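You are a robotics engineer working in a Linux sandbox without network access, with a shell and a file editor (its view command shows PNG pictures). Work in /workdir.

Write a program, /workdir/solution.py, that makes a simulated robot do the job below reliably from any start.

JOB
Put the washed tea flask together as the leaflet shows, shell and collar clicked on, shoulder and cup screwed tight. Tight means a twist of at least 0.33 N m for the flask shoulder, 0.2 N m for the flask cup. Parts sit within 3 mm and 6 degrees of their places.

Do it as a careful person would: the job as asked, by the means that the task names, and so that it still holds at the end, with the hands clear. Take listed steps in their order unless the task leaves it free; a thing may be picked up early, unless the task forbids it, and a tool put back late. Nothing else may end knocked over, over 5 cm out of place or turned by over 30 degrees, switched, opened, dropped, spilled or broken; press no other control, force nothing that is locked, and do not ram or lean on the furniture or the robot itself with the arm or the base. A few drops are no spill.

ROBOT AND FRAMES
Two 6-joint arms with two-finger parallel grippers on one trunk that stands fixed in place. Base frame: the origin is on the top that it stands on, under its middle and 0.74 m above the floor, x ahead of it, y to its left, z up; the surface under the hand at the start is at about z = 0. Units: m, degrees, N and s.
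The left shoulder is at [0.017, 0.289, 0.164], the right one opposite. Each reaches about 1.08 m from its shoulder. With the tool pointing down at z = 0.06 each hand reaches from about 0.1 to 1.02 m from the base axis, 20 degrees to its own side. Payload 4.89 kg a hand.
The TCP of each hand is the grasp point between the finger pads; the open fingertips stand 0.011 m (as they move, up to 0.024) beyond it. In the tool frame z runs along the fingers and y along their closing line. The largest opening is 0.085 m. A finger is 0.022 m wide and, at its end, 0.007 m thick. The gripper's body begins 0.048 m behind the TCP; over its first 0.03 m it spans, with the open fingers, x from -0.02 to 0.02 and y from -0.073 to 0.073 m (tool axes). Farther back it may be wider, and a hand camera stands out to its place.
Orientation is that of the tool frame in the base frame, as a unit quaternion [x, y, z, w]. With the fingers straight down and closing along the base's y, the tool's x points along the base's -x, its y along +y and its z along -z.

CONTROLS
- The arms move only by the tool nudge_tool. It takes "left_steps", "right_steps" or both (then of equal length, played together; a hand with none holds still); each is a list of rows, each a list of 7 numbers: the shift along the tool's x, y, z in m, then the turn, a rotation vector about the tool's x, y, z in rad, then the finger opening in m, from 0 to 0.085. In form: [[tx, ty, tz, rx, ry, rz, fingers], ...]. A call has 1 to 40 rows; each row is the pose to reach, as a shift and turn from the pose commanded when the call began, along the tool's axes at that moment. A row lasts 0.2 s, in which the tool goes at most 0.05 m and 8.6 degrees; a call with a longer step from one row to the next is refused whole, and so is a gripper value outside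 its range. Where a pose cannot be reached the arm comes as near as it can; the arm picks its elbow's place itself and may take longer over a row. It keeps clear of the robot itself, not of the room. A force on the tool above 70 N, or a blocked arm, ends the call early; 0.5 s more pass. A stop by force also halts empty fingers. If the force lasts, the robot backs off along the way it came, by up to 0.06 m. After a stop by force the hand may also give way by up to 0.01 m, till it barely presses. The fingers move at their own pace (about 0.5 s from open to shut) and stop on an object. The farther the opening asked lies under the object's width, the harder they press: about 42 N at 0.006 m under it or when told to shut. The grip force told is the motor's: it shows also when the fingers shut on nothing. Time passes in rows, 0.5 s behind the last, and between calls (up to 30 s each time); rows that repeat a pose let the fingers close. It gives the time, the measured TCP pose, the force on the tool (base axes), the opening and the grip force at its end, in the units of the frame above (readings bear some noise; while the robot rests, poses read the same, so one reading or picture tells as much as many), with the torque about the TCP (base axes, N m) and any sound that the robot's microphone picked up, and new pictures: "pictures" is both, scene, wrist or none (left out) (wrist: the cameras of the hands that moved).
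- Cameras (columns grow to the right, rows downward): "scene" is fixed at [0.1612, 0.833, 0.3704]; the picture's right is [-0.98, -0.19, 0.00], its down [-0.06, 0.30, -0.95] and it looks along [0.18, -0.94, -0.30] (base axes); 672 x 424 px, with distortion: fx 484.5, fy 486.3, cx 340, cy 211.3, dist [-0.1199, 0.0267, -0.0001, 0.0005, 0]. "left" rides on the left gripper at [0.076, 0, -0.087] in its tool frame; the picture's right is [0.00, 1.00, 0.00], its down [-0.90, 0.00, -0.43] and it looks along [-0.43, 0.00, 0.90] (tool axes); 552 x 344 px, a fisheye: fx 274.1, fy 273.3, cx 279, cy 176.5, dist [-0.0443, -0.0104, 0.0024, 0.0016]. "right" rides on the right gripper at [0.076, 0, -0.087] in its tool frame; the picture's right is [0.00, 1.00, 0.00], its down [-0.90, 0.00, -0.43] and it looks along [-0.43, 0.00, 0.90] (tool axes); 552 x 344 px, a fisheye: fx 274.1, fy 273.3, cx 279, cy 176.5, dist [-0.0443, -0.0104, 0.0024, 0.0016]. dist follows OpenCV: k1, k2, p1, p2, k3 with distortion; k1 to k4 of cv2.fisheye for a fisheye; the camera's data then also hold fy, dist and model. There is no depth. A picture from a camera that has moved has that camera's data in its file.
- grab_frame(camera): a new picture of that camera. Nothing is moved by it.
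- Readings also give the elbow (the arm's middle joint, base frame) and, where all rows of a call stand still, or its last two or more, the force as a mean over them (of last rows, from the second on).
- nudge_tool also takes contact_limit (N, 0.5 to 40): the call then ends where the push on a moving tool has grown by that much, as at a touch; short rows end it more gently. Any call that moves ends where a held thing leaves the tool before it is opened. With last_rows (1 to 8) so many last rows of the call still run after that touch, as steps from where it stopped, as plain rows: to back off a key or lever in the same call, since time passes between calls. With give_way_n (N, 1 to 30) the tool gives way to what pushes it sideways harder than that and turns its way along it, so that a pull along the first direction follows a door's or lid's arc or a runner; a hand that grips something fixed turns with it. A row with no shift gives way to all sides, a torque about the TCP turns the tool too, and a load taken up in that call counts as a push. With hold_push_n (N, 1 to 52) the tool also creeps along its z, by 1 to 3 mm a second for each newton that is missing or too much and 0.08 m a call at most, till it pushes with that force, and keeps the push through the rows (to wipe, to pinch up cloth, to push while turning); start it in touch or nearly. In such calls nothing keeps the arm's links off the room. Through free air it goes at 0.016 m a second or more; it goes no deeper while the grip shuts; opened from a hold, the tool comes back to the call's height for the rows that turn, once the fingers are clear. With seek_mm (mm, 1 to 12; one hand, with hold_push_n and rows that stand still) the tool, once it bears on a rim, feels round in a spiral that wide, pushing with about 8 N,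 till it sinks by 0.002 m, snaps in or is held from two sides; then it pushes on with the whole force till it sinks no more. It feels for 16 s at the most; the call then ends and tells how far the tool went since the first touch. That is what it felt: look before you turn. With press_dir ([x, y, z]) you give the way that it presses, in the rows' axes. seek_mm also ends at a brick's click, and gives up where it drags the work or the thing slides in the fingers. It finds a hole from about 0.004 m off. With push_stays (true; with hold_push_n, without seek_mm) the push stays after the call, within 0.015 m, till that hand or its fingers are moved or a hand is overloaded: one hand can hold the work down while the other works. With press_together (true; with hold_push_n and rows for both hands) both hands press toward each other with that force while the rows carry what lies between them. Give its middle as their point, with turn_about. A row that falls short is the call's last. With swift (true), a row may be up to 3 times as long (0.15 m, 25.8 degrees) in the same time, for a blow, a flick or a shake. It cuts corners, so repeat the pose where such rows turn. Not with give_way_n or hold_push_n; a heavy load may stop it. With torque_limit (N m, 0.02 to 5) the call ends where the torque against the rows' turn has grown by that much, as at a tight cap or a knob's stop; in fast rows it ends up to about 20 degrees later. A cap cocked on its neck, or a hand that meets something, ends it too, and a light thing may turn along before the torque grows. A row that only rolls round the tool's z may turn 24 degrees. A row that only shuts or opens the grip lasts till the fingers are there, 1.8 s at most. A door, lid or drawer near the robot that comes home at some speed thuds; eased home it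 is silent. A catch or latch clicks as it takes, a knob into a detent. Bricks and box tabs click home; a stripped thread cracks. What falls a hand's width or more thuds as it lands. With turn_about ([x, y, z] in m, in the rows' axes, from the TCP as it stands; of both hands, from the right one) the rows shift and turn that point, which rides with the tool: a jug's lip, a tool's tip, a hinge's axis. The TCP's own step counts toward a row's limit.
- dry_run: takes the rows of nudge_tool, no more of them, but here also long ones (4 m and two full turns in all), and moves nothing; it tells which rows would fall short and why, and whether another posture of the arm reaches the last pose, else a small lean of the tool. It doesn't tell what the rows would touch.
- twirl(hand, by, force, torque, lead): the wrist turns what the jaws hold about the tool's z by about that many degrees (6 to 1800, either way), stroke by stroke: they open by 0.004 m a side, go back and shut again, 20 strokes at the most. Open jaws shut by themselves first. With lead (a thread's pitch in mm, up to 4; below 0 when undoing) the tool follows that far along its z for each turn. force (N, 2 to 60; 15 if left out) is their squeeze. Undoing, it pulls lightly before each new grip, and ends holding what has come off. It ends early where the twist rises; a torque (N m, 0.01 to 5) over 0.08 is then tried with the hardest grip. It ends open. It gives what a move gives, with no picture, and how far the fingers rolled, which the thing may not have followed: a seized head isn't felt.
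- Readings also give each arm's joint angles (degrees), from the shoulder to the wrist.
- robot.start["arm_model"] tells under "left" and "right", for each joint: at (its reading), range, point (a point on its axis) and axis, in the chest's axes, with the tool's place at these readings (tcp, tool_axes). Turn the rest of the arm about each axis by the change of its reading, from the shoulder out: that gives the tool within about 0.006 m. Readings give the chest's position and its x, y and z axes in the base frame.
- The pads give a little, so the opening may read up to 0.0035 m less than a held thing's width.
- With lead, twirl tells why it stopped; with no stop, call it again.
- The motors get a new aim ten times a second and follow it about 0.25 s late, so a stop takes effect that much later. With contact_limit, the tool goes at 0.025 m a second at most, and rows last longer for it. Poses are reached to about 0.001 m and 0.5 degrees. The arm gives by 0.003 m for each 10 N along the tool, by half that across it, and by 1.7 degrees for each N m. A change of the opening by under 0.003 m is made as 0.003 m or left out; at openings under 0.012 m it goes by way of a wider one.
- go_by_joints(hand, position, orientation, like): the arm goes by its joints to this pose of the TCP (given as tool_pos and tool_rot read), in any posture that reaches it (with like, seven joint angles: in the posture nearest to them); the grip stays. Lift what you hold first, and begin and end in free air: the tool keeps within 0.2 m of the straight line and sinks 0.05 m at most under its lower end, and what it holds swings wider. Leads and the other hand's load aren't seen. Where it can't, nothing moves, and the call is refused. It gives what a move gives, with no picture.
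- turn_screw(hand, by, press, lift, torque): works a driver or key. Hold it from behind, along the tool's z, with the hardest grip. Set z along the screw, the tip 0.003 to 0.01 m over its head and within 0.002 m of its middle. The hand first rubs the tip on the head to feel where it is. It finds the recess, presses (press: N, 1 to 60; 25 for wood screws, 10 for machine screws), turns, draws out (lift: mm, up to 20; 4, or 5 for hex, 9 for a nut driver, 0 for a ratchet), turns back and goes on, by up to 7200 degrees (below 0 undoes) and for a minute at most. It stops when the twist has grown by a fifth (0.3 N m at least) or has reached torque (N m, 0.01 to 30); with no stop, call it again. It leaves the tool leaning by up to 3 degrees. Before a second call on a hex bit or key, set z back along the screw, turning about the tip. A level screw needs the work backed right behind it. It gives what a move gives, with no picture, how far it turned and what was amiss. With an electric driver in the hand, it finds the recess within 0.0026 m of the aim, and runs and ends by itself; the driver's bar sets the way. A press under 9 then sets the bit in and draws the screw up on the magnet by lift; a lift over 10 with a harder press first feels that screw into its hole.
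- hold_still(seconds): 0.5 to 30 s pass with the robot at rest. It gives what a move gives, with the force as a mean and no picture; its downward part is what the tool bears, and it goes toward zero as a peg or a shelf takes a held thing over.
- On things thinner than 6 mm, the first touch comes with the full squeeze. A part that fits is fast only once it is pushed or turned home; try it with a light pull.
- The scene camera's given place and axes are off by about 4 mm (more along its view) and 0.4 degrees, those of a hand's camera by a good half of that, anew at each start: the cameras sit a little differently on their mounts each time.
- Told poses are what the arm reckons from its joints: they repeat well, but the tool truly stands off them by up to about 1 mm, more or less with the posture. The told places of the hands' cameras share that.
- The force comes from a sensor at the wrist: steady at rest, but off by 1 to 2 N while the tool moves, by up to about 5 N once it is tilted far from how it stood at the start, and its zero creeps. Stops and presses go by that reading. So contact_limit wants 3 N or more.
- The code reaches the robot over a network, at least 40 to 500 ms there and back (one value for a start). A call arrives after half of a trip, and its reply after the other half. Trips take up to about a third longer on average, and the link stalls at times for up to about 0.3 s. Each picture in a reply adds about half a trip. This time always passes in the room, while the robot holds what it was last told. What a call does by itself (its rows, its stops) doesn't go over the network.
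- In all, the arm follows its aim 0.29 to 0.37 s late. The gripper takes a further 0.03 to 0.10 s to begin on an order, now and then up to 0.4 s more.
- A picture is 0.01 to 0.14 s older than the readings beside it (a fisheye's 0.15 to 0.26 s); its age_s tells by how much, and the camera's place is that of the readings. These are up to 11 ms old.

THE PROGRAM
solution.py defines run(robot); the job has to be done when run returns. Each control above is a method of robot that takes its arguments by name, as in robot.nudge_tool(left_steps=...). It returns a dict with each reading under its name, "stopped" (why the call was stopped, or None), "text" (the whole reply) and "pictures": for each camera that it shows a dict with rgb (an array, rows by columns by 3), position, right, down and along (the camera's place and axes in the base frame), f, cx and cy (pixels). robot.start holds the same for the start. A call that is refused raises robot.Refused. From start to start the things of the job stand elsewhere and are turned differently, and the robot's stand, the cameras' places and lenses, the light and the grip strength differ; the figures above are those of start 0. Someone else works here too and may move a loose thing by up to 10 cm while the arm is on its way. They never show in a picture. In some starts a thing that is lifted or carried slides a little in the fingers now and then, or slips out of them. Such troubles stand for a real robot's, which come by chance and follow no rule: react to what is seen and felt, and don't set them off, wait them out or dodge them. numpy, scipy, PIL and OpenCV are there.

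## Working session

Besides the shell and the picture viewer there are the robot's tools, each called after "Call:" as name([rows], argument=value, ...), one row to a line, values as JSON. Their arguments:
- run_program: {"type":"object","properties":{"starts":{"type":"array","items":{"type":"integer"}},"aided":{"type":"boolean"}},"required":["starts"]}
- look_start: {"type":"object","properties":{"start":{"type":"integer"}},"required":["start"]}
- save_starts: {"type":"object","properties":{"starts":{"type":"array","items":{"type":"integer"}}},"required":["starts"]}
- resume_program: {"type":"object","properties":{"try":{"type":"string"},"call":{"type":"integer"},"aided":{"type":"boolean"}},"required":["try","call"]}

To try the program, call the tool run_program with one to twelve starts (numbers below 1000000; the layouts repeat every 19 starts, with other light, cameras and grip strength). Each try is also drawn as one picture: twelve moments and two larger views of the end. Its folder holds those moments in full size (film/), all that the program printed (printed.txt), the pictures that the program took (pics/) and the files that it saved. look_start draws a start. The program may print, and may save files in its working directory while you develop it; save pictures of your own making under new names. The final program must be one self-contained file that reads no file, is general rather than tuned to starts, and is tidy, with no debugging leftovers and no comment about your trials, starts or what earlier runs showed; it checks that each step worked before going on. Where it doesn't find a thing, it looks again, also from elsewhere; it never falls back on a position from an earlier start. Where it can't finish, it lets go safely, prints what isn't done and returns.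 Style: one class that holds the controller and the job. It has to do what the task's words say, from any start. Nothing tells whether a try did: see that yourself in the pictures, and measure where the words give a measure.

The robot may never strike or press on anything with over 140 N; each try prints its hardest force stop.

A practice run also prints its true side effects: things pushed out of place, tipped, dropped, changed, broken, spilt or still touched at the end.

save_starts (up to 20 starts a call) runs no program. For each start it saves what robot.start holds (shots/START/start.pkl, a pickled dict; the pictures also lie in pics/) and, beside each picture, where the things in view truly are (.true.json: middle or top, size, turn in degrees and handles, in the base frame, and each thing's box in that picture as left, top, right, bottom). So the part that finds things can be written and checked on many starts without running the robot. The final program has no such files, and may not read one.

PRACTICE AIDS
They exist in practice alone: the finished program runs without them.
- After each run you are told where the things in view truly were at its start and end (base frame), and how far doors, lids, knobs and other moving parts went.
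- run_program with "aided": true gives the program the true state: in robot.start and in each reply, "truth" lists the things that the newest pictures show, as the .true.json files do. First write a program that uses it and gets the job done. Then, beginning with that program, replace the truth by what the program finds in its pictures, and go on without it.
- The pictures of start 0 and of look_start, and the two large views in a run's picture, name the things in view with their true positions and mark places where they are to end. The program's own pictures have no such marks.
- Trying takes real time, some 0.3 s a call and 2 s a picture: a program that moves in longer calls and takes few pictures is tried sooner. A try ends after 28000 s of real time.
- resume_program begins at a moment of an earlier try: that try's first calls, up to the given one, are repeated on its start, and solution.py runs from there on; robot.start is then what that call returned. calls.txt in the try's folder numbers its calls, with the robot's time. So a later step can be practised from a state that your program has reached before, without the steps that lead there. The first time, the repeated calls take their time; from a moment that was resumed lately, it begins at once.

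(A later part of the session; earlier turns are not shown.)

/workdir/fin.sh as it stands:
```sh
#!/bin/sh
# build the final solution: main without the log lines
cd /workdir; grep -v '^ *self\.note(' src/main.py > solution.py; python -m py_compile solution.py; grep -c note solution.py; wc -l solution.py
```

```bash
cd /workdir && sed -n 800,1152p src/main.py
```

```text
        """The edges in the picture that the camera would take if it looked straight down."""
        if "top" not in picture:
            grid = np.arange(-260, 261) / 260
            rays = np.stack([*np.meshgrid(grid, grid), -np.ones((521, 521))], -1)
            pixels = self.lens(picture, rays @ picture["axes"])
            seen = self.in_view(picture, picture["position"] + rays, pixels) & (np.linalg.norm(rays, axis=2) < 1.45)
            field = self.directions(self.sample(picture, pixels)) * seen
            picture["top"] = [layer.astype(np.float32) for layer in (field.real, field.imag, seen)]
        return picture["top"]

    def ring_votes(self, pictures, rims, corner, size):
        """For each cell of a millimetre grid on the counter, how well the pictures show such rims there."""
        rims = rims[rims[:, 1] > 0.005]
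        votes, looks = 0, 0.5 * len(rims)
        for picture in pictures:
            eye, axes = self.camera(picture)
            slack = 1 + 2 * self.unsure(picture["hand"])
            for radius, height in rims:
                drop = eye[2] - corner[2] - height
                wide = 260 * abs(radius) / drop
                grid = np.arange(-int(wide) - 3, int(wide) + 4)
                spokes = grid + 1j * grid[:, None]
                ring = np.exp(-(np.abs(spokes) - wide) ** 2 / 0.72)
                ring = ring / ring.sum() * np.exp(2j * np.angle(spokes))
                cosine, sine, seen = (cv2.filter2D(layer, -1, kernel, borderType=cv2.BORDER_CONSTANT) for layer, kernel
                                      in zip(self.top_view(picture), (ring.real, ring.imag, np.abs(ring))))
                plane = np.c_[[MM, 0, 0], [0, MM, 0], corner + height * UP - eye]
                warp = TOP_LENS @ picture["axes"] @ axes.T @ plane
                vote, seen = (cv2.warpPerspective(layer, warp, size, flags=cv2.INTER_LINEAR | cv2.WARP_INVERSE_MAP)
                              for layer in (cv2.dilate(cosine + sine, np.ones((slack, slack))), seen))
                votes, looks = votes + vote, looks + seen
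        return votes / looks

    # ---- looking

    def view_pose(self, hand, name, yaw):
        """A pose from which the hand's camera looks nearly straight down on a part."""
        rims = self.rims(name)
        radius = np.abs(rims[:, 0]).max()
        top = self.places[name] + rims[:, 1].max() * UP
        rotation = self.downward(yaw)
        position = top + (0.04 + radius) * UP
        for _ in range(2):
            ahead = CAMERA[0] - max(radius + 0.01 - 0.15 * (position[2] - CAMERA[2] - top[2]), 0)
            position[:2] = (top - rotation.apply([ahead, 0, 0]))[:2]
            position[2] = max(position[2], self.floor(hand, position, rotation))
        return position, rotation

    def views(self, hand, name):
        """Two poses to see a part from, as near to opposite as the arm can reach."""
        place = self.places[name]
        heading = self.heading(hand, place)
        outward = self.outward(hand, place)
        first = 1 if self.yaw(hand, *self.pose(hand)) > heading else -1
        for side in (first, -first):
            for yaw, rise in ((heading + side * 90, 0), (outward + side * 55, 0.03), (outward + side * 25, 0.1)):
                position, rotation = self.view_pose(hand, name, yaw)
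                if self.reaches(hand, position + rise * UP, rotation):
                    yield position + rise * UP, rotation
                    break

    def look(self, hand):
        self.state = self.robot.hold_still(seconds=0.5)
        picture = dict(self.robot.grab_frame(camera=hand)["pictures"][hand])
        axes = np.stack([picture["right"], picture["down"], picture["along"]], 1)
        position, rotation = self.pose(hand)
        picture.update(hand=hand, tool=(position, rotation), opening=self.state[hand + "_grip_width"],
                       position=position + rotation.apply(CAMERA), axes=Rotation.from_matrix(axes).as_matrix(),
                       image=cv2.GaussianBlur(picture["rgb"].astype(np.float32), (0, 0), 0.6), load=None)
        if self.holds(hand):
            picture["load"] = self.held_place(hand), PARTS[self.held["name"]]
        return picture

    def looks(self, name):
        return STAGES[self.built[-1]] if name == "foot" else LOOKS[name]

    def rims(self, name):
        return MM * np.array(self.looks(name)["rims"])

    def coloured(self, pictures, name, place):
        """Whether a thing at that place has the right kind of colour: warm or neutral."""
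        radius, height = self.looks(name)["face"]
        points = place + MM * (radius * self.circle(np.arange(24) * np.pi / 12) + height * UP)
        colours = []
        for picture in pictures:
            pixels = self.project(picture, points)
            colours += list(self.sample(picture, pixels)[self.in_view(picture, points, pixels)] + 3)
        return bool(colours) and (np.median([r / b for r, _, b in colours]) > 1.45) == self.looks(name)["warm"]

    def find(self, pictures, name):
        """Searches the pictures for a thing, away from the things already known. Returns whether it is there."""
        rims = self.rims(name)
        corner = np.array([0.1, -0.6, 0.0 if name == "foot" else TRAY])
        votes = self.ring_votes(pictures, rims, corner, (540, 1200))
        for x, y, radius, _ in self.bodies([name]):
            cell = np.int32(([x, y] - corner[:2]) / MM)
            cv2.circle(votes, cell, int(radius / MM + PARTS[name]["radius"] - 12), 0, -1)
        for _ in range(8):
            _, vote, _, cell = cv2.minMaxLoc(votes)
            cv2.circle(votes, cell, 15, 0, -1)
            place = corner + MM * np.array([*cell, 0])
            top = place + rims[:, 1].max() * UP
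            steep = [p for p in pictures if np.linalg.norm((top - p["position"])[:2]) < 0.8 * (p["position"] - top)[2]]
            self.note(f"candidate {name} {place} views {len(steep)}")
            if not steep or not self.coloured(steep, name, place):
                continue
            fits = []
            for hand in PARKING:
                own = [p for p in steep if p["hand"] == hand]
                if own:
                    fits.append((len(own), *self.fit(own, rims, place, (0.01, 0.01, 0.003), learn=True)))
            _, support, place = max(fits, key=lambda f: f[0])
            self.note(f"   fitted {place} {np.sqrt(vote * support):.2f}")
            if np.sqrt(vote * support) > LOOKS[name]["least"]:
                self.places[name] = self.homes[name] = np.array([*place[:2], corner[2]])
                return True
        return False

    def find_handle(self, pictures):
        """The direction from the shell in which the pictures show a dark bar."""
        angles = np.radians(np.arange(0, 360, 4))
        along, across = self.circle(angles)[:, None, None], self.circle(angles + np.pi / 2)[:, None, None]
        course = MM * np.array([(56, 95), (62, 95), (68, 95), (74, 94), (80, 88), (83, 75), (83, 60)])
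        points = (self.places["shell"] + course[:, None, :1] * along + course[:, None, 1:] * UP
                  + MM * np.array([-10, -3, 0, 3, 10])[:, None] * across)
        darkness, looks = 0, 10
        for picture in pictures:
            pixels = self.project(picture, points)
            seen = self.in_view(picture, points, pixels).all(2)
            light = np.log(self.sample(picture, pixels).max(3) + 10)
            dip = np.minimum(light[..., 0], light[..., 4]) - light[..., 1:4].mean(2)
            darkness, looks = darkness + (np.clip(dip, -0.2, 0.5) * seen).sum(1), looks + seen.sum(1)
        return np.degrees(angles[np.argmax(darkness / looks)])

    def survey_poses(self, hand, rise):
        side = 1 if hand == "left" else -1
        for x, y, yaw in SURVEY:
            rotation = self.downward(side * yaw, 12)
            yield np.array([x, side * y, 0.43 + rise]) - rotation.apply(CAMERA), rotation

    def survey(self, names):
        """Looks over the counter with the empty hands till the things named are found."""
        hands = [hand for hand in PARKING if not self.holds(hand)]
        for hand in PARKING:
            self.park(hand)
        for rise in SURVEY_RISES:
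            pictures = []
            for hand in hands:
                for pose in self.survey_poses(hand, rise):
                    self.travel(hand, *pose)
                    pictures.append(self.look(hand))
                self.park(hand)
            self.first_sight = self.first_sight or pictures
            for name in names:
                self.places.pop(name, None)
            for name in names:
                if self.find(pictures, name) and name == "shell":
                    self.handle = self.find_handle(pictures)
            names = [name for name in names if name not in self.places]
            if not names:
                return
            if "liner" in names and "liner" in self.homes and not self.held and rise == SURVEY_RISES[0]:
                self.stand_up(pictures)
        raise RuntimeError(f"the {names[0]} is nowhere to be seen")

    def measure(self, pictures, name, level):
        """The place near its known one at which the pictures show a thing best, and how well."""
        rims = self.rims(name)
        corner = np.array([*(self.places[name][:2] - 0.02), level])
        cell = cv2.minMaxLoc(self.ring_votes(pictures, rims, corner, (41, 41)))[3]
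        return self.fit(pictures, rims, corner + MM * np.array([*cell, 0]), LEVEL)

    def offset(self, picture, name):
        """How far from its known place one picture shows a thing; infinite if it doesn't show it."""
        support, place = self.fit([picture], self.rims(name), self.places[name], LEVEL)
        self.note(f"offset {name} {np.round((place - self.places[name]) / MM, 1)} support {support:.2f}")
        return np.linalg.norm(place - self.places[name]) if support > 0.22 else np.inf

    def levels(self, name):
        """The heights at which a thing may stand near its known place: on the counter, a tray or the flask."""
        if name == "foot":
            return [0.0]
        if np.linalg.norm((self.places[name] - self.places["foot"])[:2]) < 0.03:
            return MM * np.linspace(PARTS[name]["seat"], PARTS[name]["rest"], 3)
        return [TRAY, 0.0]

    def locate(self, hand, name):
        """Measures the place of a thing from two sides, and searches for it if it has gone."""
        for attempt in range(4):
            pictures = []
            for pose in self.views(hand, name):
                self.travel(hand, *pose)
                pictures.append(self.look(hand))
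            if not pictures:
                break
            fits = [self.measure(pictures, name, level) for level in self.levels(name)]
            support, place = max(fits, key=lambda fit: fit[0] + 0.05 * (fit[1][2] > TRAY / 2))
            self.note(f"located {name} support {[round(float(f[0]), 2) for f in fits]} by {np.round((place - self.places[name]) / MM, 1)}")
            if support > 0.33 and self.coloured(pictures, name, place):
                self.places[name] = self.fit(pictures, self.rims(name), place, LEVEL, learn=True)[1]
                if all(self.offset(picture, name) < 0.0015 for picture in pictures):
                    return
            if attempt == 1:
                self.mounts[hand], self.doubts[hand] = np.zeros(6), MOUNT_DOUBT
            self.survey([name])
        raise RuntimeError(f"the {name} cannot be made out")

    def see_grip(self, hand, by_wall):
        """Notes how the part looks in the fingers. One gripped by its wall may have swung aside."""
        held = self.held
        held["picture"] = dict(self.look(hand), load=None)
        if by_wall:
            position, rotation = self.pose(hand)
            support, place = self.fit([held["picture"]], self.rims(held["name"]), self.held_place(hand), (MM, MM, 0))
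            self.note(f"in hand flat {held['name']} {np.round(rotation.inv().apply(place - self.held_place(hand)) / MM, 1)} support {support:.2f}")
            held["bottom"] = rotation.inv().apply(place - position)
        held["gripped"] = held["bottom"]

    def see_slide(self, picture):
        """Allows for how far the held part has slid, by matching its edges with those it showed when gripped."""
        first = self.held["picture"]
        position, rotation = first["tool"]
        place = position + rotation.apply(self.held["gripped"])
        rims = self.rims(self.held["name"])
        spokes = self.circle(np.arange(72) * np.pi / 36)
        own = np.abs(rims[:, :1, None]) * spokes + rims[:, 1:, None] * UP
        bands = own[:, :, None] + spokes[:, None] * np.linspace(-0.002, 0.002, 9)[:, None]
        points = place + bands[self.exposed(rims, own, first["position"] - place)].reshape(-1, 3)
        points = points[self.in_view(first, points, self.project(first, points))]

        def edges_at(field, spots):
            columns, rows = np.int32(self.project(first, spots) + 0.5).T
            return field[rows.clip(0, field.shape[0] - 1), columns.clip(0, field.shape[1] - 1)].T

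        before, now = edges_at(self.directions(first["image"]), points), self.directions(picture["image"])
        ahead = np.cross(rotation.apply([0, 1, 0]), -UP)
        slides = np.array([(x, z) for x in np.arange(-15, 16) * 0.0004 for z in np.arange(-6, 36) * 0.0004])
        likeness = (edges_at(now, points + (slides @ [ahead, -UP])[:, None]) @ before.conj()).real
        merit = likeness / np.sum(np.abs(before) ** 2) - np.abs(slides) @ [20, 4]
        best = slides[merit.argmax()]
        self.note(f"slide {self.held['name']} {np.round(best / MM, 1)} merit {merit.max():.2f} from {merit[15 * 42 + 6]:.2f}")
        self.held["bottom"] = self.held["gripped"] + rotation.inv().apply(best @ [ahead, -UP])

    # ---- the liner on its side, at a pose: x, y and z of its middle, heading and rise of its neck

    def contour(self):
        """A closed line round the liner seen from its side: along its axis, across it and towards the eye."""
        radii, heights = MM * np.array(LYING["profile"]).T
        course = np.r_[0, np.cumsum(np.hypot(np.diff(radii), np.diff(heights)))]
        side = np.stack([np.interp(np.linspace(0, course[-1], 17), course, values)
                         for values in (heights - heights[-1] / 2, radii, 0 * radii)], 1)
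        bow = np.roll(self.circle(np.linspace(0, np.pi, 8)[1:-1]), 1, axis=1)
        bottom, top = (end * [1, 0, 0] + end[1] * bow for end in side[[0, -1]])
        return np.r_[side, top, side[::-1] * [1, -1, 1], bottom[::-1], side[:1]]

    def side_votes(self, pictures, poses, blur):
        """How much better the pictures show the liner's contour at some poses than those of the first survey."""
        votes, looks = np.zeros(len(poses)), np.full(len(poses), 0.5)
        for picture, first in zip(pictures, self.first_sight):
            eye, axes = self.camera(picture)
            rays = poses[:, :3] - eye
            steep = np.linalg.norm(rays[:, :2], axis=1) < -0.55 * rays[:, 2]
            along = self.circle(poses[steep, 3]) * np.cos(poses[steep, 4:]) + UP * np.sin(poses[steep, 4:])
            across = np.cross(along, rays[steep])
            across /= np.linalg.norm(across, axis=1, keepdims=True)
            points = rays[steep, None] + self.contour() @ np.stack([along, across, np.cross(along, across)], 1)
            points = points @ (TOP_LENS @ picture["axes"] @ axes.T).T
            pixels = (points[..., 0] + 1j * points[..., 1]) / points[..., 2]
            runs, middles = np.diff(pixels), (pixels[:, 1:] + pixels[:, :-1] + 1 + 1j) / 2
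            layers = np.dstack(self.top_view(picture)) - np.dstack(self.top_view(first)) * np.float32([0.7, 0.7, 0])
            layers = cv2.GaussianBlur(layers, (0, 0), blur)
            cosine, sine, seen = layers[np.int32(middles.imag).clip(0, 520), np.int32(middles.real).clip(0, 520)].T
            votes[steep] -= ((cosine - 1j * sine) * (runs / runs.conj()).T).real.mean(0)
            looks[steep] += seen.mean(0)
        return votes / looks

    def find_lying(self, pictures):
        """Closes in on the pose, away from all else, that the pictures bear out best. Returns how well, and it."""
        things, level = np.r_[self.bodies(), [[*axis, 0.15, 0] for axis in ARM_AXES.values()]], LYING["axis"] * MM
        poses = np.array([*product(np.arange(0.14, 0.61, 0.008), np.arange(-0.56, 0.56, 0.008), [level],
                                   np.arange(24) * np.pi / 12, [0])])
        poses = poses[(np.linalg.norm(poses[:, None, :2] - things[:, :2], axis=2) > things[:, 2] + 0.02).all(1)]
        steps = np.array([*product((-1, 0, 1), repeat=5)]) * [0.004, 0.004, 0.002, 0.08, 0.07]
        for spread in 0.7 ** np.arange(7):
            votes = self.side_votes(pictures, poses, 0.5 + 2 * spread) - 2 * np.abs(poses[:, 2] - level)
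            best = poses[np.argsort(-votes)[:60]]
            poses = np.concatenate(best[:, None] + spread * steps)
        return votes.max(), best[0]

    def slanted_room(self, hand, position, rotation, opening):
        """How far a slanted hand and its wrist keep from the things round them, the counter and the back wall."""
        wrist = rotation.apply(WRIST)
        underside = np.linspace(0.6 * wrist, 1.2 * wrist, 3)[:, None] + 0.05 * (self.circle(np.arange(6)) - UP)
        outline = np.r_[self.outline(hand, rotation, opening), *underside]
        return min(self.clearance(position, outline), position[2] + outline[:, 2].min() - 0.005,
                   BACK + 0.05 - (position + wrist)[0])

    def choose_slant(self, pose, height, slants, opening):
        """A hand, its grip on the lying liner, a spot where a part stood before and the pose that stands it there.

        At that spot the hand slants across its arm and away from the flask, which keeps the arm off the counter.
        """
        lying = Rotation.from_euler("ZY", [pose[3], np.pi / 2 - pose[4]])
        things, choices = self.bodies(), []
        for (hand, own), angle, side, name, turn in product((("left", 1), ("right", -1)), slants, (0, 1),
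                                                            ("liner", "shell", "pad"), (-90, 90, -65, 65)):
            slant = self.downward(180, angle) if side else self.downward(0, -angle)
            grip, spot = height * MM * UP - slant.apply([0, 0, 0.004]), self.homes[name]
            taking = pose[:3] + lying.apply(grip - PARTS["liner"]["height"] / 2 * MM * UP), lying * slant
            spin = Rotation.from_euler("z", self.outward(hand, spot) + 180 + turn, degrees=True)
            setting = spot + spin.apply(grip), spin * slant
            room = min(self.slanted_room(hand, *taking, opening), self.slanted_room(hand, *setting, opening),
                       *(np.linalg.norm(things[:, :2] - spot[:2], axis=1) - things[:, 2] - 0.035))
            if room > 0 and own * (setting[0] + setting[1].apply(WRIST) - self.places["foot"])[1] > 0.13:
                cost = angle / 1000 + 0.005 * (name == "pad") - 0.01 * own * pose[1] - min(room, 0.015)
                choices.append((cost, hand, taking, spot, setting))
        for _, hand, taking, spot, setting in sorted(choices, key=lambda choice: choice[0]):
            if self.reaches(hand, *taking) and self.reaches(hand, *setting):
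                return hand, taking, spot, setting
        return None

    def stand_up(self, pictures):
        """Stands the liner up again if the pictures show it lying."""
        vote, pose = self.find_lying(pictures)
        self.note(f"lying {np.round(pose, 3)} vote {vote:.2f}", True)
        if vote < LYING["least"]:
            return
        for height, width, slants in LYING["grips"]:
            opening = min(width * MM + 0.02, 0.085)
            choice = self.choose_slant(pose, height, slants, opening)
            if choice is None:
                continue
            hand, (position, rotation), spot, (target, upright) = choice
            self.note(f"stand up {hand} {height} {np.round(position, 3)} {np.round(rotation.apply(UP), 2)} to {np.round(spot, 3)} {np.round(upright.apply(UP), 2)}", True)
            self.grip(hand, opening)
            self.travel(hand, position + 0.09 * UP, rotation)
            self.feel_down(hand, position[2], step=0.003)
            if self.pose(hand)[0][2] < position[2] + 0.003 and abs(self.grip(hand, 0.0) - width * MM) < 0.0025:
                self.held = dict(hand=hand, name="liner", bottom=upright.inv().apply(spot - target),
                                 axes=upright.inv(), width=self.state[hand + "_grip_width"], room=opening)
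                self.homes["liner"] = spot
                self.shift(hand, (PARKING[hand][2] - position[2]) * UP, step=0.02)
                self.set_down(hand, spot)
                self.shift(hand, 0.12 * UP)
                self.park(hand)
                return
            self.grip(hand, opening)
            self.park(hand)
        raise RuntimeError("the liner lies on its side where it cannot be taken")


def run(robot):
    FlaskJob(robot).run()
```

```bash
cd /workdir && ./fin.sh && cp solution.py src/final_v8.py && cp src/main.py src/main_v8.py && python -m pyflakes solution.py 2>&1 | head; awk 'length > 120' solution.py | wc -l; grep -n "open(\|imwrite\|pickle\|truth\|trial" solution.py
```

```text
0
1139 solution.py
python3.13: No module named pyflakes
0
```

Call:
run_program(starts=[524,525,526,527,528,529,530,531,532,533,534,535])

```text
start 524: the program ran to its end; ended at 971 s after 565 calls; force stops 0; side effects: none; picture: runs/089_start524/film.png
truly, at the start (base frame, m): flask foot middle [0.297, -0.034, 0.01], turned -86.0 degrees; liner pad middle [0.261, 0.085, 0.014], turned 38.0 degrees; flask liner middle [0.47, -0.019, 0.093], turned -167.0 degrees; neck seal middle [0.26, 0.27, 0.01], turned 104.0 degrees; tea strainer middle [0.331, 0.278, 0.035], turned -12.0 degrees; flask cork middle [0.436, 0.22, 0.02], turned 138.0 degrees; flask shell middle [0.428, -0.164, 0.072], turned 98.0 degrees; flask shoulder middle [0.239, -0.206, 0.039], turned -86.0 degrees; pouring collar middle [0.232, -0.322, 0.012], turned -86.0 degrees; flask cup middle [0.357, -0.367, 0.039], turned -77.0 degrees; tea flask leaflet middle [0.644, -0.051, 0.133], turned -90.0 degrees; grey draining tray middle [0.33, -0.285, 0.006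], turned -86.0 degrees; grey draining tray middle [0.338, 0.207, 0.007], turned -88.0 degrees
truly, at the end (base frame, m): flask foot middle [0.298, -0.035, 0.01], turned -88.0 degrees; flask liner middle [0.298, -0.035, 0.112], turned -166.0 degrees; tea strainer middle [0.298, -0.035, 0.193], turned -17.0 degrees; flask cork middle [0.297, -0.035, 0.223], turned 135.0 degrees; flask shell middle [0.277, -0.036, 0.078], turned -179.0 degrees; flask shoulder middle [0.298, -0.035, 0.17], turned -86.0 degrees; pouring collar middle [0.298, -0.035, 0.201], turned -102.0 degrees; flask cup middle [0.298, -0.035, 0.213], turned 114.0 degrees; grey draining tray middle [0.33, -0.285, 0.006], turned -86.0 degrees; grey draining tray middle [0.338, 0.207, 0.007], turned -88.0 degrees
The shoulder is screwed on with 0.59 N m.
The cup is screwed on with 0.34 N m.
The flask is put together.

start 525: the program ran to its end; ended at 1072 s after 571 calls; force stops 0; side effects: none; picture: runs/089_start525/film.png
truly, at the start (base frame, m): flask foot middle [0.36, -0.072, 0.01], turned -95.0 degrees; liner pad middle [0.289, 0.057, 0.014], turned -135.0 degrees; flask liner middle [0.504, -0.072, 0.093], turned -170.0 degrees; neck seal middle [0.342, 0.15, 0.01], turned -90.0 degrees; tea strainer middle [0.357, 0.24, 0.035], turned 35.0 degrees; flask cork middle [0.288, 0.24, 0.02], turned 149.0 degrees; flask shell middle [0.424, -0.287, 0.072], turned -98.0 degrees; flask shoulder middle [0.295, -0.238, 0.039], turned -98.0 degrees; pouring collar middle [0.264, -0.351, 0.012], turned -98.0 degrees; flask cup middle [0.38, -0.45, 0.039], turned 63.0 degrees; tea flask leaflet middle [0.685, -0.08, 0.133], turned -90.0 degrees; grey draining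 tray middle [0.368, -0.334, 0.006], turned -98.0 degrees; grey draining tray middle [0.4, 0.165, 0.007], turned -90.0 degrees
truly, at the end (base frame, m): flask foot middle [0.363, -0.069, 0.01], turned -100.0 degrees; flask liner middle [0.363, -0.069, 0.112], turned -169.0 degrees; tea strainer middle [0.363, -0.07, 0.193], turned 35.0 degrees; flask cork middle [0.363, -0.07, 0.223], turned 141.0 degrees; flask shell middle [0.342, -0.067, 0.078], turned 173.0 degrees; flask shoulder middle [0.362, -0.069, 0.17], turned -86.0 degrees; pouring collar middle [0.362, -0.069, 0.202], turned -119.0 degrees; flask cup middle [0.362, -0.069, 0.213], turned -106.0 degrees; grey draining tray middle [0.368, -0.334, 0.006], turned -98.0 degrees; grey draining tray middle [0.4, 0.165, 0.007], turned -90.0 degrees; purple towel middle [0.345, 0.588, 0.015], its own corners [[0.396, 0.549, 0.001], [0.367, 0.641, 0.001], [0.263, 0.679, 0.002], [0.306, 0.433, 0.012]], 44% lying open
The shoulder is screwed on with 0.50 N m.
The cup is screwed on with 0.33 N m.
The flask is put together.

start 526: the program ran to its end; ended at 1072 s after 573 calls; force stops 0; side effects: none; picture: runs/089_start526/film.png
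truly, at the start (base frame, m): flask foot middle [0.295, 0.02, 0.01], turned -90.0 degrees; liner pad middle [0.26, 0.165, 0.014], turned -90.0 degrees; flask liner middle [0.35, 0.146, 0.097], turned -109.0 degrees; neck seal middle [0.378, 0.342, 0.01], turned 112.0 degrees; tea strainer middle [0.296, 0.33, 0.035], turned 25.0 degrees; flask cork middle [0.341, 0.27, 0.02], turned 1.0 degrees; flask shell middle [0.4, -0.171, 0.072], turned -90.0 degrees; flask shoulder middle [0.265, -0.14, 0.039], turned -90.0 degrees; pouring collar middle [0.25, -0.255, 0.012], turned -90.0 degrees; flask cup middle [0.325, -0.347, 0.039], turned -112.0 degrees; tea flask leaflet middle [0.647, 0.019, 0.133], turned -89.0 degrees; grey draining tray middle [0.35, -0.225, 0.006], turned -90.0 degrees; grey draining tray middle [0.35, 0.265, 0.007], turned -90.0 degrees
truly, at the end (base frame, m): flask foot middle [0.295, 0.021, 0.01], turned -92.0 degrees; flask liner middle [0.296, 0.021, 0.112], turned -113.0 degrees; tea strainer middle [0.295, 0.021, 0.193], turned 31.0 degrees; flask cork middle [0.295, 0.021, 0.223], turned 0.0 degrees; flask shell middle [0.274, 0.022, 0.078], turned 176.0 degrees; flask shoulder middle [0.295, 0.021, 0.17], turned -77.0 degrees; pouring collar middle [0.295, 0.021, 0.202], turned -70.0 degrees; flask cup middle [0.295, 0.021, 0.213], turned 75.0 degrees; grey draining tray middle [0.35, 0.265, 0.007], turned -90.0 degrees; grey draining tray middle [0.35, -0.225, 0.006], turned -90.0 degrees
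The shoulder is screwed on with 0.51 N m.
The cup is screwed on with 0.35 N m.
The flask is put together.

start 527: the program ran to its end; ended at 1249 s after 624 calls; force stops 0; side effects: none; picture: runs/089_start527/film.png
truly, at the start (base frame, m): flask foot middle [0.345, 0.063, 0.01], turned -64.0 degrees; liner pad middle [0.296, 0.223, 0.014], turned 47.0 degrees; flask liner middle [0.481, 0.196, 0.097], turned 163.0 degrees; neck seal middle [0.386, 0.331, 0.01], turned 66.0 degrees; tea strainer middle [0.439, 0.416, 0.035], turned -172.0 degrees; flask cork middle [0.302, 0.453, 0.02], turned -85.0 degrees; flask shell middle [0.406, -0.138, 0.072], turned 110.0 degrees; flask shoulder middle [0.27, -0.115, 0.039], turned -95.0 degrees; pouring collar middle [0.246, -0.228, 0.012], turned -95.0 degrees; flask cup middle [0.436, -0.293, 0.039], turned -95.0 degrees; tea flask leaflet middle [0.684, 0.068, 0.133], turned -91.0 degrees; grey draining tray middle [0.4, 0.315, 0.007], turned -90.0 degrees; grey draining tray middle [0.348, -0.207, 0.006], turned -95.0 degrees
truly, at the end (base frame, m): flask foot middle [0.354, 0.07, 0.01], turned -109.0 degrees; flask liner middle [0.355, 0.07, 0.112], turned 116.0 degrees; tea strainer middle [0.355, 0.07, 0.193], turned -173.0 degrees; flask cork middle [0.355, 0.07, 0.223], turned -80.0 degrees; flask shell middle [0.339, 0.085, 0.078], turned 136.0 degrees; flask shoulder middle [0.354, 0.07, 0.17], turned -126.0 degrees; pouring collar middle [0.354, 0.07, 0.202], turned -106.0 degrees; flask cup middle [0.354, 0.07, 0.213], turned 82.0 degrees; grey draining tray middle [0.4, 0.315, 0.007], turned -90.0 degrees; grey draining tray middle [0.348, -0.207, 0.006], turned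 -95.0 degrees
The shoulder is screwed on with 0.50 N m.
The cup is screwed on with 0.34 N m.
The flask is put together.

start 528: the program ran to its end; ended at 1103 s after 630 calls; force stops 0; side effects: none; picture: runs/089_start528/film.png
truly, at the start (base frame, m): flask foot middle [0.304, -0.085, 0.01], turned 8.0 degrees; liner pad middle [0.31, 0.065, 0.014], turned -90.0 degrees; flask liner middle [0.409, 0.038, 0.097], turned -4.0 degrees; neck seal middle [0.394, 0.285, 0.01], turned 27.0 degrees; tea strainer middle [0.46, 0.256, 0.035], turned -23.0 degrees; flask cork middle [0.503, 0.182, 0.02], turned -58.0 degrees; flask shell middle [0.409, -0.312, 0.072], turned -91.0 degrees; flask shoulder middle [0.275, -0.279, 0.039], turned -91.0 degrees; pouring collar middle [0.258, -0.393, 0.012], turned -91.0 degrees; flask cup middle [0.373, -0.436, 0.039], turned 50.0 degrees; grey draining tray middle [0.4, 0.165, 0.007], turned -90.0 degrees; tea flask leaflet middle [0.686, -0.101, 0.133], turned -90.0 degrees; grey draining tray middle [0.358, -0.365, 0.006], turned -91.0 degrees
truly, at the end (base frame, m): flask foot middle [0.304, -0.085, 0.01], turned 4.0 degrees; flask shell middle [0.283, -0.082, 0.078], turned 173.0 degrees; flask shoulder middle [0.304, -0.085, 0.17], turned -90.0 degrees; flask cup middle [0.304, -0.085, 0.213], turned -127.0 degrees; grey draining tray middle [0.358, -0.365, 0.006], turned -91.0 degrees; grey draining tray middle [0.4, 0.165, 0.007], turned -90.0 degrees; purple towel middle [0.345, 0.588, 0.015], its own corners [[0.396, 0.549, 0.001], [0.368, 0.641, 0.001], [0.264, 0.679, 0.002], [0.306, 0.432, 0.012]], 44% lying open
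The shoulder is screwed on with 0.52 N m.
The cup is screwed on with 0.33 N m.
The flask is put together.

start 529: the program ran to its end; ended at 1047 s after 571 calls; force stops 0; side effects: none; picture: runs/089_start529/film.png
truly, at the start (base frame, m): flask foot middle [0.361, 0.03, 0.01], turned -93.0 degrees; liner pad middle [0.272, 0.174, 0.014], turned -90.0 degrees; flask liner middle [0.489, 0.008, 0.093], turned 167.0 degrees; neck seal middle [0.306, 0.396, 0.01], turned 20.0 degrees; tea strainer middle [0.312, 0.254, 0.035], turned -136.0 degrees; flask cork middle [0.497, 0.254, 0.02], turned -8.0 degrees; flask shell middle [0.415, -0.181, 0.072], turned 142.0 degrees; flask shoulder middle [0.265, -0.145, 0.039], turned -96.0 degrees; pouring collar middle [0.238, -0.258, 0.012], turned -96.0 degrees; flask cup middle [0.408, -0.358, 0.039], turned -175.0 degrees; tea flask leaflet middle [0.686, 0.046, 0.133], turned -89.0 degrees; grey draining tray middle [0.4, 0.265, 0.007], turned -90.0 degrees; grey draining tray middle [0.341, -0.238, 0.006], turned -96.0 degrees
truly, at the end (base frame, m): flask foot middle [0.363, 0.028, 0.01], turned -91.0 degrees; flask liner middle [0.362, 0.029, 0.112], turned 168.0 degrees; tea strainer middle [0.363, 0.028, 0.193], turned -133.0 degrees; flask cork middle [0.363, 0.028, 0.223], turned -2.0 degrees; flask shell middle [0.342, 0.027, 0.078], turned -176.0 degrees; flask shoulder middle [0.363, 0.028, 0.17], turned -81.0 degrees; pouring collar middle [0.363, 0.028, 0.201], turned -138.0 degrees; flask cup middle [0.363, 0.028, 0.213], turned 15.0 degrees; grey draining tray middle [0.4, 0.265, 0.007], turned -90.0 degrees; grey draining tray middle [0.341, -0.238, 0.006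], turned -96.0 degrees
The shoulder is screwed on with 0.55 N m.
The cup is screwed on with 0.37 N m.
The flask is put together.

start 530: the program ran to its end; ended at 1030 s after 596 calls; force stops 0; side effects: none; picture: runs/089_start530/film.png
truly, at the start (base frame, m): flask foot middle [0.389, -0.094, 0.01], turned -93.0 degrees; liner pad middle [0.343, 0.072, 0.014], turned 89.0 degrees; flask liner middle [0.505, 0.044, 0.097], turned -58.0 degrees; neck seal middle [0.375, 0.296, 0.01], turned 174.0 degrees; tea strainer middle [0.44, 0.261, 0.035], turned -111.0 degrees; flask cork middle [0.489, 0.173, 0.02], turned 178.0 degrees; flask shell middle [0.458, -0.257, 0.072], turned -136.0 degrees; flask shoulder middle [0.298, -0.246, 0.039], turned -92.0 degrees; pouring collar middle [0.278, -0.36, 0.012], turned -92.0 degrees; flask cup middle [0.425, -0.416, 0.039], turned 44.0 degrees; grey draining tray middle [0.38, -0.334, 0.006], turned -92.0 degrees; tea flask leaflet middle [0.685, -0.139, 0.133], turned -90.0 degrees; grey draining tray middle [0.4, 0.165, 0.007], turned -90.0 degrees
truly, at the end (base frame, m): flask foot middle [0.391, -0.093, 0.01], turned -101.0 degrees; flask liner middle [0.392, -0.092, 0.112], turned -72.0 degrees; tea strainer middle [0.391, -0.092, 0.193], turned -120.0 degrees; flask cork middle [0.391, -0.091, 0.223], turned 177.0 degrees; flask shell middle [0.37, -0.09, 0.078], turned 172.0 degrees; flask shoulder middle [0.391, -0.093, 0.17], turned -98.0 degrees; pouring collar middle [0.391, -0.093, 0.202], turned -106.0 degrees; flask cup middle [0.391, -0.093, 0.213], turned -131.0 degrees; grey draining tray middle [0.38, -0.334, 0.006], turned -92.0 degrees; grey draining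 tray middle [0.4, 0.165, 0.007], turned -90.0 degrees; purple towel middle [0.345, 0.588, 0.015], its own corners [[0.396, 0.549, 0.001], [0.367, 0.641, 0.001], [0.263, 0.679, 0.002], [0.306, 0.433, 0.012]], 44% lying open
The shoulder is screwed on with 0.53 N m.
The cup is screwed on with 0.31 N m.
The flask is put together.

start 531: the program ran to its end; ended at 1423 s after 644 calls; force stops 0; side effects: none; picture: runs/089_start531/film.png
truly, at the start (base frame, m): flask foot middle [0.344, -0.08, 0.01], turned -84.0 degrees; liner pad middle [0.309, 0.064, 0.014], turned -87.0 degrees; flask liner middle [0.484, -0.081, 0.093], turned 29.0 degrees; neck seal middle [0.29, 0.285, 0.01], turned -88.0 degrees; tea strainer middle [0.435, 0.316, 0.035], turned -141.0 degrees; flask cork middle [0.346, 0.223, 0.02], turned 154.0 degrees; flask shell middle [0.424, -0.272, 0.072], turned 84.0 degrees; flask shoulder middle [0.261, -0.279, 0.039], turned -82.0 degrees; pouring collar middle [0.261, -0.395, 0.012], turned -82.0 degrees; flask cup middle [0.378, -0.452, 0.039], turned -42.0 degrees; tea flask leaflet middle [0.691, -0.088, 0.133], turned -92.0 degrees; grey draining tray middle [0.356, -0.352, 0.006], turned -82.0 degrees; grey draining tray middle [0.393, 0.169, 0.007], turned -87.0 degrees
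truly, at the end (base frame, m): flask foot middle [0.344, -0.08, 0.01], turned -84.0 degrees; liner pad middle [0.352, -0.019, 0.022], turned -84.0 degrees; flask liner middle [0.484, -0.081, 0.093], turned 29.0 degrees; neck seal middle [0.29, 0.285, 0.01], turned -88.0 degrees; tea strainer middle [0.435, 0.316, 0.035], turned -141.0 degrees; flask cork middle [0.346, 0.223, 0.02], turned 154.0 degrees; flask shell middle [0.424, -0.272, 0.072], turned 84.0 degrees; flask shoulder middle [0.261, -0.279, 0.039], turned -82.0 degrees; pouring collar middle [0.261, -0.395, 0.012], turned -82.0 degrees; flask cup middle [0.378, -0.452, 0.039], turned -42.0 degrees; grey draining tray middle [0.356, -0.352, 0.006], turned -82.0 degrees; grey draining tray middle [0.393, 0.169, 0.007], turned -87.0 degrees; purple towel middle [0.345, 0.588, 0.015], its own corners [[0.396, 0.549, 0.001], [0.368, 0.641, 0.001], [0.264, 0.679, 0.002], [0.306, 0.432, 0.012]], 44% lying open
Trying again because the pad slipped out of the fingers.
Trying again because the pad is nowhere to be seen.
Trying again because the pad is nowhere to be seen.
Trying again because the pad is nowhere to be seen.
Trying again because the pad is nowhere to be seen.
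Stopped because the pad is nowhere to be seen. Not fitted: pad, shell, liner, seal, shoulder, collar, strainer, cork, cup.

start 532: the program ran to its end; ended at 962 s after 572 calls; force stops 0; side effects: none; picture: runs/089_start532/film.png
truly, at the start (base frame, m): flask foot middle [0.287, -0.057, 0.01], turned -96.0 degrees; liner pad middle [0.26, 0.115, 0.014], turned -90.0 degrees; flask liner middle [0.457, -0.023, 0.093], turned 5.0 degrees; neck seal middle [0.341, 0.32, 0.01], turned 156.0 degrees; tea strainer middle [0.337, 0.239, 0.035], turned -88.0 degrees; flask cork middle [0.387, 0.253, 0.02], turned -75.0 degrees; flask shell middle [0.397, -0.238, 0.072], turned -81.0 degrees; flask shoulder middle [0.209, -0.228, 0.039], turned -87.0 degrees; pouring collar middle [0.201, -0.344, 0.012], turned -87.0 degrees; flask cup middle [0.329, -0.405, 0.039], turned -13.0 degrees; tea flask leaflet middle [0.64, -0.016, 0.133], turned -92.0 degrees; grey draining tray middle [0.299, -0.308, 0.006], turned -87.0 degrees; grey draining tray middle [0.35, 0.215, 0.007], turned -90.0 degrees
truly, at the end (base frame, m): flask foot middle [0.29, -0.06, 0.01], turned -94.0 degrees; flask liner middle [0.29, -0.059, 0.112], turned 10.0 degrees; tea strainer middle [0.29, -0.06, 0.193], turned -89.0 degrees; flask cork middle [0.29, -0.06, 0.223], turned -79.0 degrees; flask shell middle [0.269, -0.06, 0.078], turned -179.0 degrees; flask shoulder middle [0.29, -0.06, 0.17], turned -83.0 degrees; pouring collar middle [0.29, -0.06, 0.202], turned -101.0 degrees; flask cup middle [0.29, -0.06, 0.213], turned 173.0 degrees; grey draining tray middle [0.299, -0.308, 0.006], turned -87.0 degrees; grey draining tray middle [0.35, 0.215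, 0.007], turned -90.0 degrees
The shoulder is screwed on with 0.51 N m.
The cup is screwed on with 0.31 N m.
The flask is put together.

start 533: the program ran to its end; ended at 1242 s after 641 calls; force stops 0; side effects: none; picture: runs/089_start533/film.png
truly, at the start (base frame, m): flask foot middle [0.288, -0.08, 0.01], turned 175.0 degrees; liner pad middle [0.25, 0.067, 0.014], turned -88.0 degrees; flask liner middle [0.365, 0.051, 0.097], turned 125.0 degrees; neck seal middle [0.418, 0.287, 0.01], turned 88.0 degrees; tea strainer middle [0.311, 0.169, 0.035], turned 60.0 degrees; flask cork middle [0.311, 0.23, 0.02], turned 79.0 degrees; flask shell middle [0.398, -0.286, 0.072], turned -33.0 degrees; flask shoulder middle [0.236, -0.264, 0.039], turned -87.0 degrees; pouring collar middle [0.227, -0.38, 0.012], turned -87.0 degrees; flask cup middle [0.334, -0.434, 0.039], turned -67.0 degrees; tea flask leaflet middle [0.63, -0.151, 0.133], turned -90.0 degrees; grey draining tray middle [0.337, 0.17, 0.007], turned -88.0 degrees; grey draining tray middle [0.325, -0.345, 0.006], turned -87.0 degrees
truly, at the end (base frame, m): flask foot middle [0.289, -0.083, 0.01], turned 175.0 degrees; flask liner middle [0.29, -0.084, 0.112], turned 131.0 degrees; tea strainer middle [0.29, -0.084, 0.193], turned 60.0 degrees; flask cork middle [0.29, -0.084, 0.223], turned 88.0 degrees; flask shell middle [0.268, -0.083, 0.078], turned 179.0 degrees; flask shoulder middle [0.289, -0.083, 0.17], turned -74.0 degrees; pouring collar middle [0.289, -0.083, 0.202], turned -102.0 degrees; flask cup middle [0.289, -0.083, 0.213], turned 124.0 degrees; grey draining tray middle [0.325, -0.345, 0.006], turned -87.0 degrees; grey draining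 tray middle [0.337, 0.17, 0.007], turned -88.0 degrees; tea flask leaflet middle [0.63, -0.151, 0.133], turned -90.0 degrees; purple towel middle [0.295, 0.588, 0.015], its own corners [[0.346, 0.549, 0.001], [0.318, 0.641, 0.001], [0.214, 0.679, 0.002], [0.256, 0.432, 0.012]], 44% lying open
The shoulder is screwed on with 0.50 N m.
Trying again because the cork is no longer where it was.
The cup is screwed on with 0.31 N m.
The flask is put together.

start 534: the program ran to its end; ended at 976 s after 573 calls; force stops 0; side effects: none; picture: runs/089_start534/film.png
truly, at the start (base frame, m): flask foot middle [0.35, 0.068, 0.01], turned -95.0 degrees; liner pad middle [0.371, 0.197, 0.014], turned 92.0 degrees; flask liner middle [0.495, 0.21, 0.097], turned 96.0 degrees; neck seal middle [0.489, 0.326, 0.01], turned 78.0 degrees; tea strainer middle [0.301, 0.421, 0.035], turned -77.0 degrees; flask cork middle [0.378, 0.372, 0.02], turned 7.0 degrees; flask shell middle [0.43, -0.122, 0.072], turned -1.0 degrees; flask shoulder middle [0.293, -0.09, 0.039], turned -91.0 degrees; pouring collar middle [0.277, -0.205, 0.012], turned -91.0 degrees; flask cup middle [0.424, -0.304, 0.039], turned -169.0 degrees; tea flask leaflet middle [0.691, 0.063, 0.133], turned -88.0 degrees; grey draining tray middle [0.377, -0.176, 0.006], turned -91.0 degrees; grey draining tray middle [0.4, 0.315, 0.007], turned -90.0 degrees
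truly, at the end (base frame, m): flask foot middle [0.352, 0.068, 0.01], turned -99.0 degrees; flask liner middle [0.352, 0.068, 0.112], turned 88.0 degrees; tea strainer middle [0.351, 0.068, 0.193], turned -79.0 degrees; flask cork middle [0.351, 0.068, 0.223], turned -1.0 degrees; flask shell middle [0.33, 0.069, 0.078], turned 177.0 degrees; flask shoulder middle [0.352, 0.068, 0.17], turned -82.0 degrees; pouring collar middle [0.352, 0.068, 0.202], turned -92.0 degrees; flask cup middle [0.352, 0.068, 0.213], turned 16.0 degrees; grey draining tray middle [0.4, 0.315, 0.007], turned -90.0 degrees; grey draining tray middle [0.377, -0.176, 0.006], turned -91.0 degrees
The shoulder is screwed on with 0.53 N m.
The cup is screwed on with 0.32 N m.
The flask is put together.

start 535: the program ran to its end; ended at 2957 s after 1707 calls; force stops 0; side effects: none; picture: runs/089_start535/film.png
truly, at the start (base frame, m): flask foot middle [0.251, -0.074, 0.01], turned -86.0 degrees; liner pad middle [0.192, 0.072, 0.014], turned 10.0 degrees; flask liner middle [0.315, 0.13, 0.097], turned 48.0 degrees; neck seal middle [0.19, 0.288, 0.01], turned 132.0 degrees; tea strainer middle [0.264, 0.29, 0.035], turned 53.0 degrees; flask cork middle [0.191, 0.216, 0.02], turned -164.0 degrees; flask shell middle [0.394, -0.225, 0.072], turned -158.0 degrees; flask shoulder middle [0.215, -0.24, 0.039], turned -90.0 degrees; pouring collar middle [0.2, -0.355, 0.012], turned -90.0 degrees; flask cup middle [0.324, -0.431, 0.039], turned 175.0 degrees; tea flask leaflet middle [0.594, -0.058, 0.133], turned -91.0 degrees; grey draining tray middle [0.3, -0.325, 0.006], turned -90.0 degrees; grey draining tray middle [0.3, 0.165, 0.007], turned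 -90.0 degrees
truly, at the end (base frame, m): flask foot middle [0.252, -0.076, 0.01], turned -91.0 degrees; flask liner middle [0.252, -0.075, 0.112], turned 40.0 degrees; tea strainer middle [0.252, -0.075, 0.193], turned 52.0 degrees; flask cork middle [0.253, -0.075, 0.223], turned -171.0 degrees; flask shell middle [0.231, -0.074, 0.078], turned 176.0 degrees; flask shoulder middle [0.252, -0.076, 0.17], turned -88.0 degrees; pouring collar middle [0.252, -0.076, 0.202], turned -141.0 degrees; flask cup middle [0.252, -0.076, 0.213], turned 3.0 degrees; grey draining tray middle [0.3, -0.325, 0.006], turned -90.0 degrees; grey draining tray middle [0.3, 0.165, 0.007], turned -90.0 degrees; purple towel middle [0.245, 0.588, 0.015], its own corners [[0.296, 0.549, 0.001], [0.268, 0.641, 0.001], [0.164, 0.679, 0.002], [0.206, 0.432, 0.012]], 44% lying open
Trying again because the liner slipped out of the fingers.
Trying again because the shoulder is nowhere to be seen.
Trying again because the shoulder is nowhere to be seen.
Trying again because the shoulder is nowhere to be seen.
Trying again because the shoulder is nowhere to be seen.
Trying again because the shoulder cannot be made out.
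The shoulder is screwed on with 0.52 N m.
The cup is screwed on with 0.32 N m.
The flask is put together.
```

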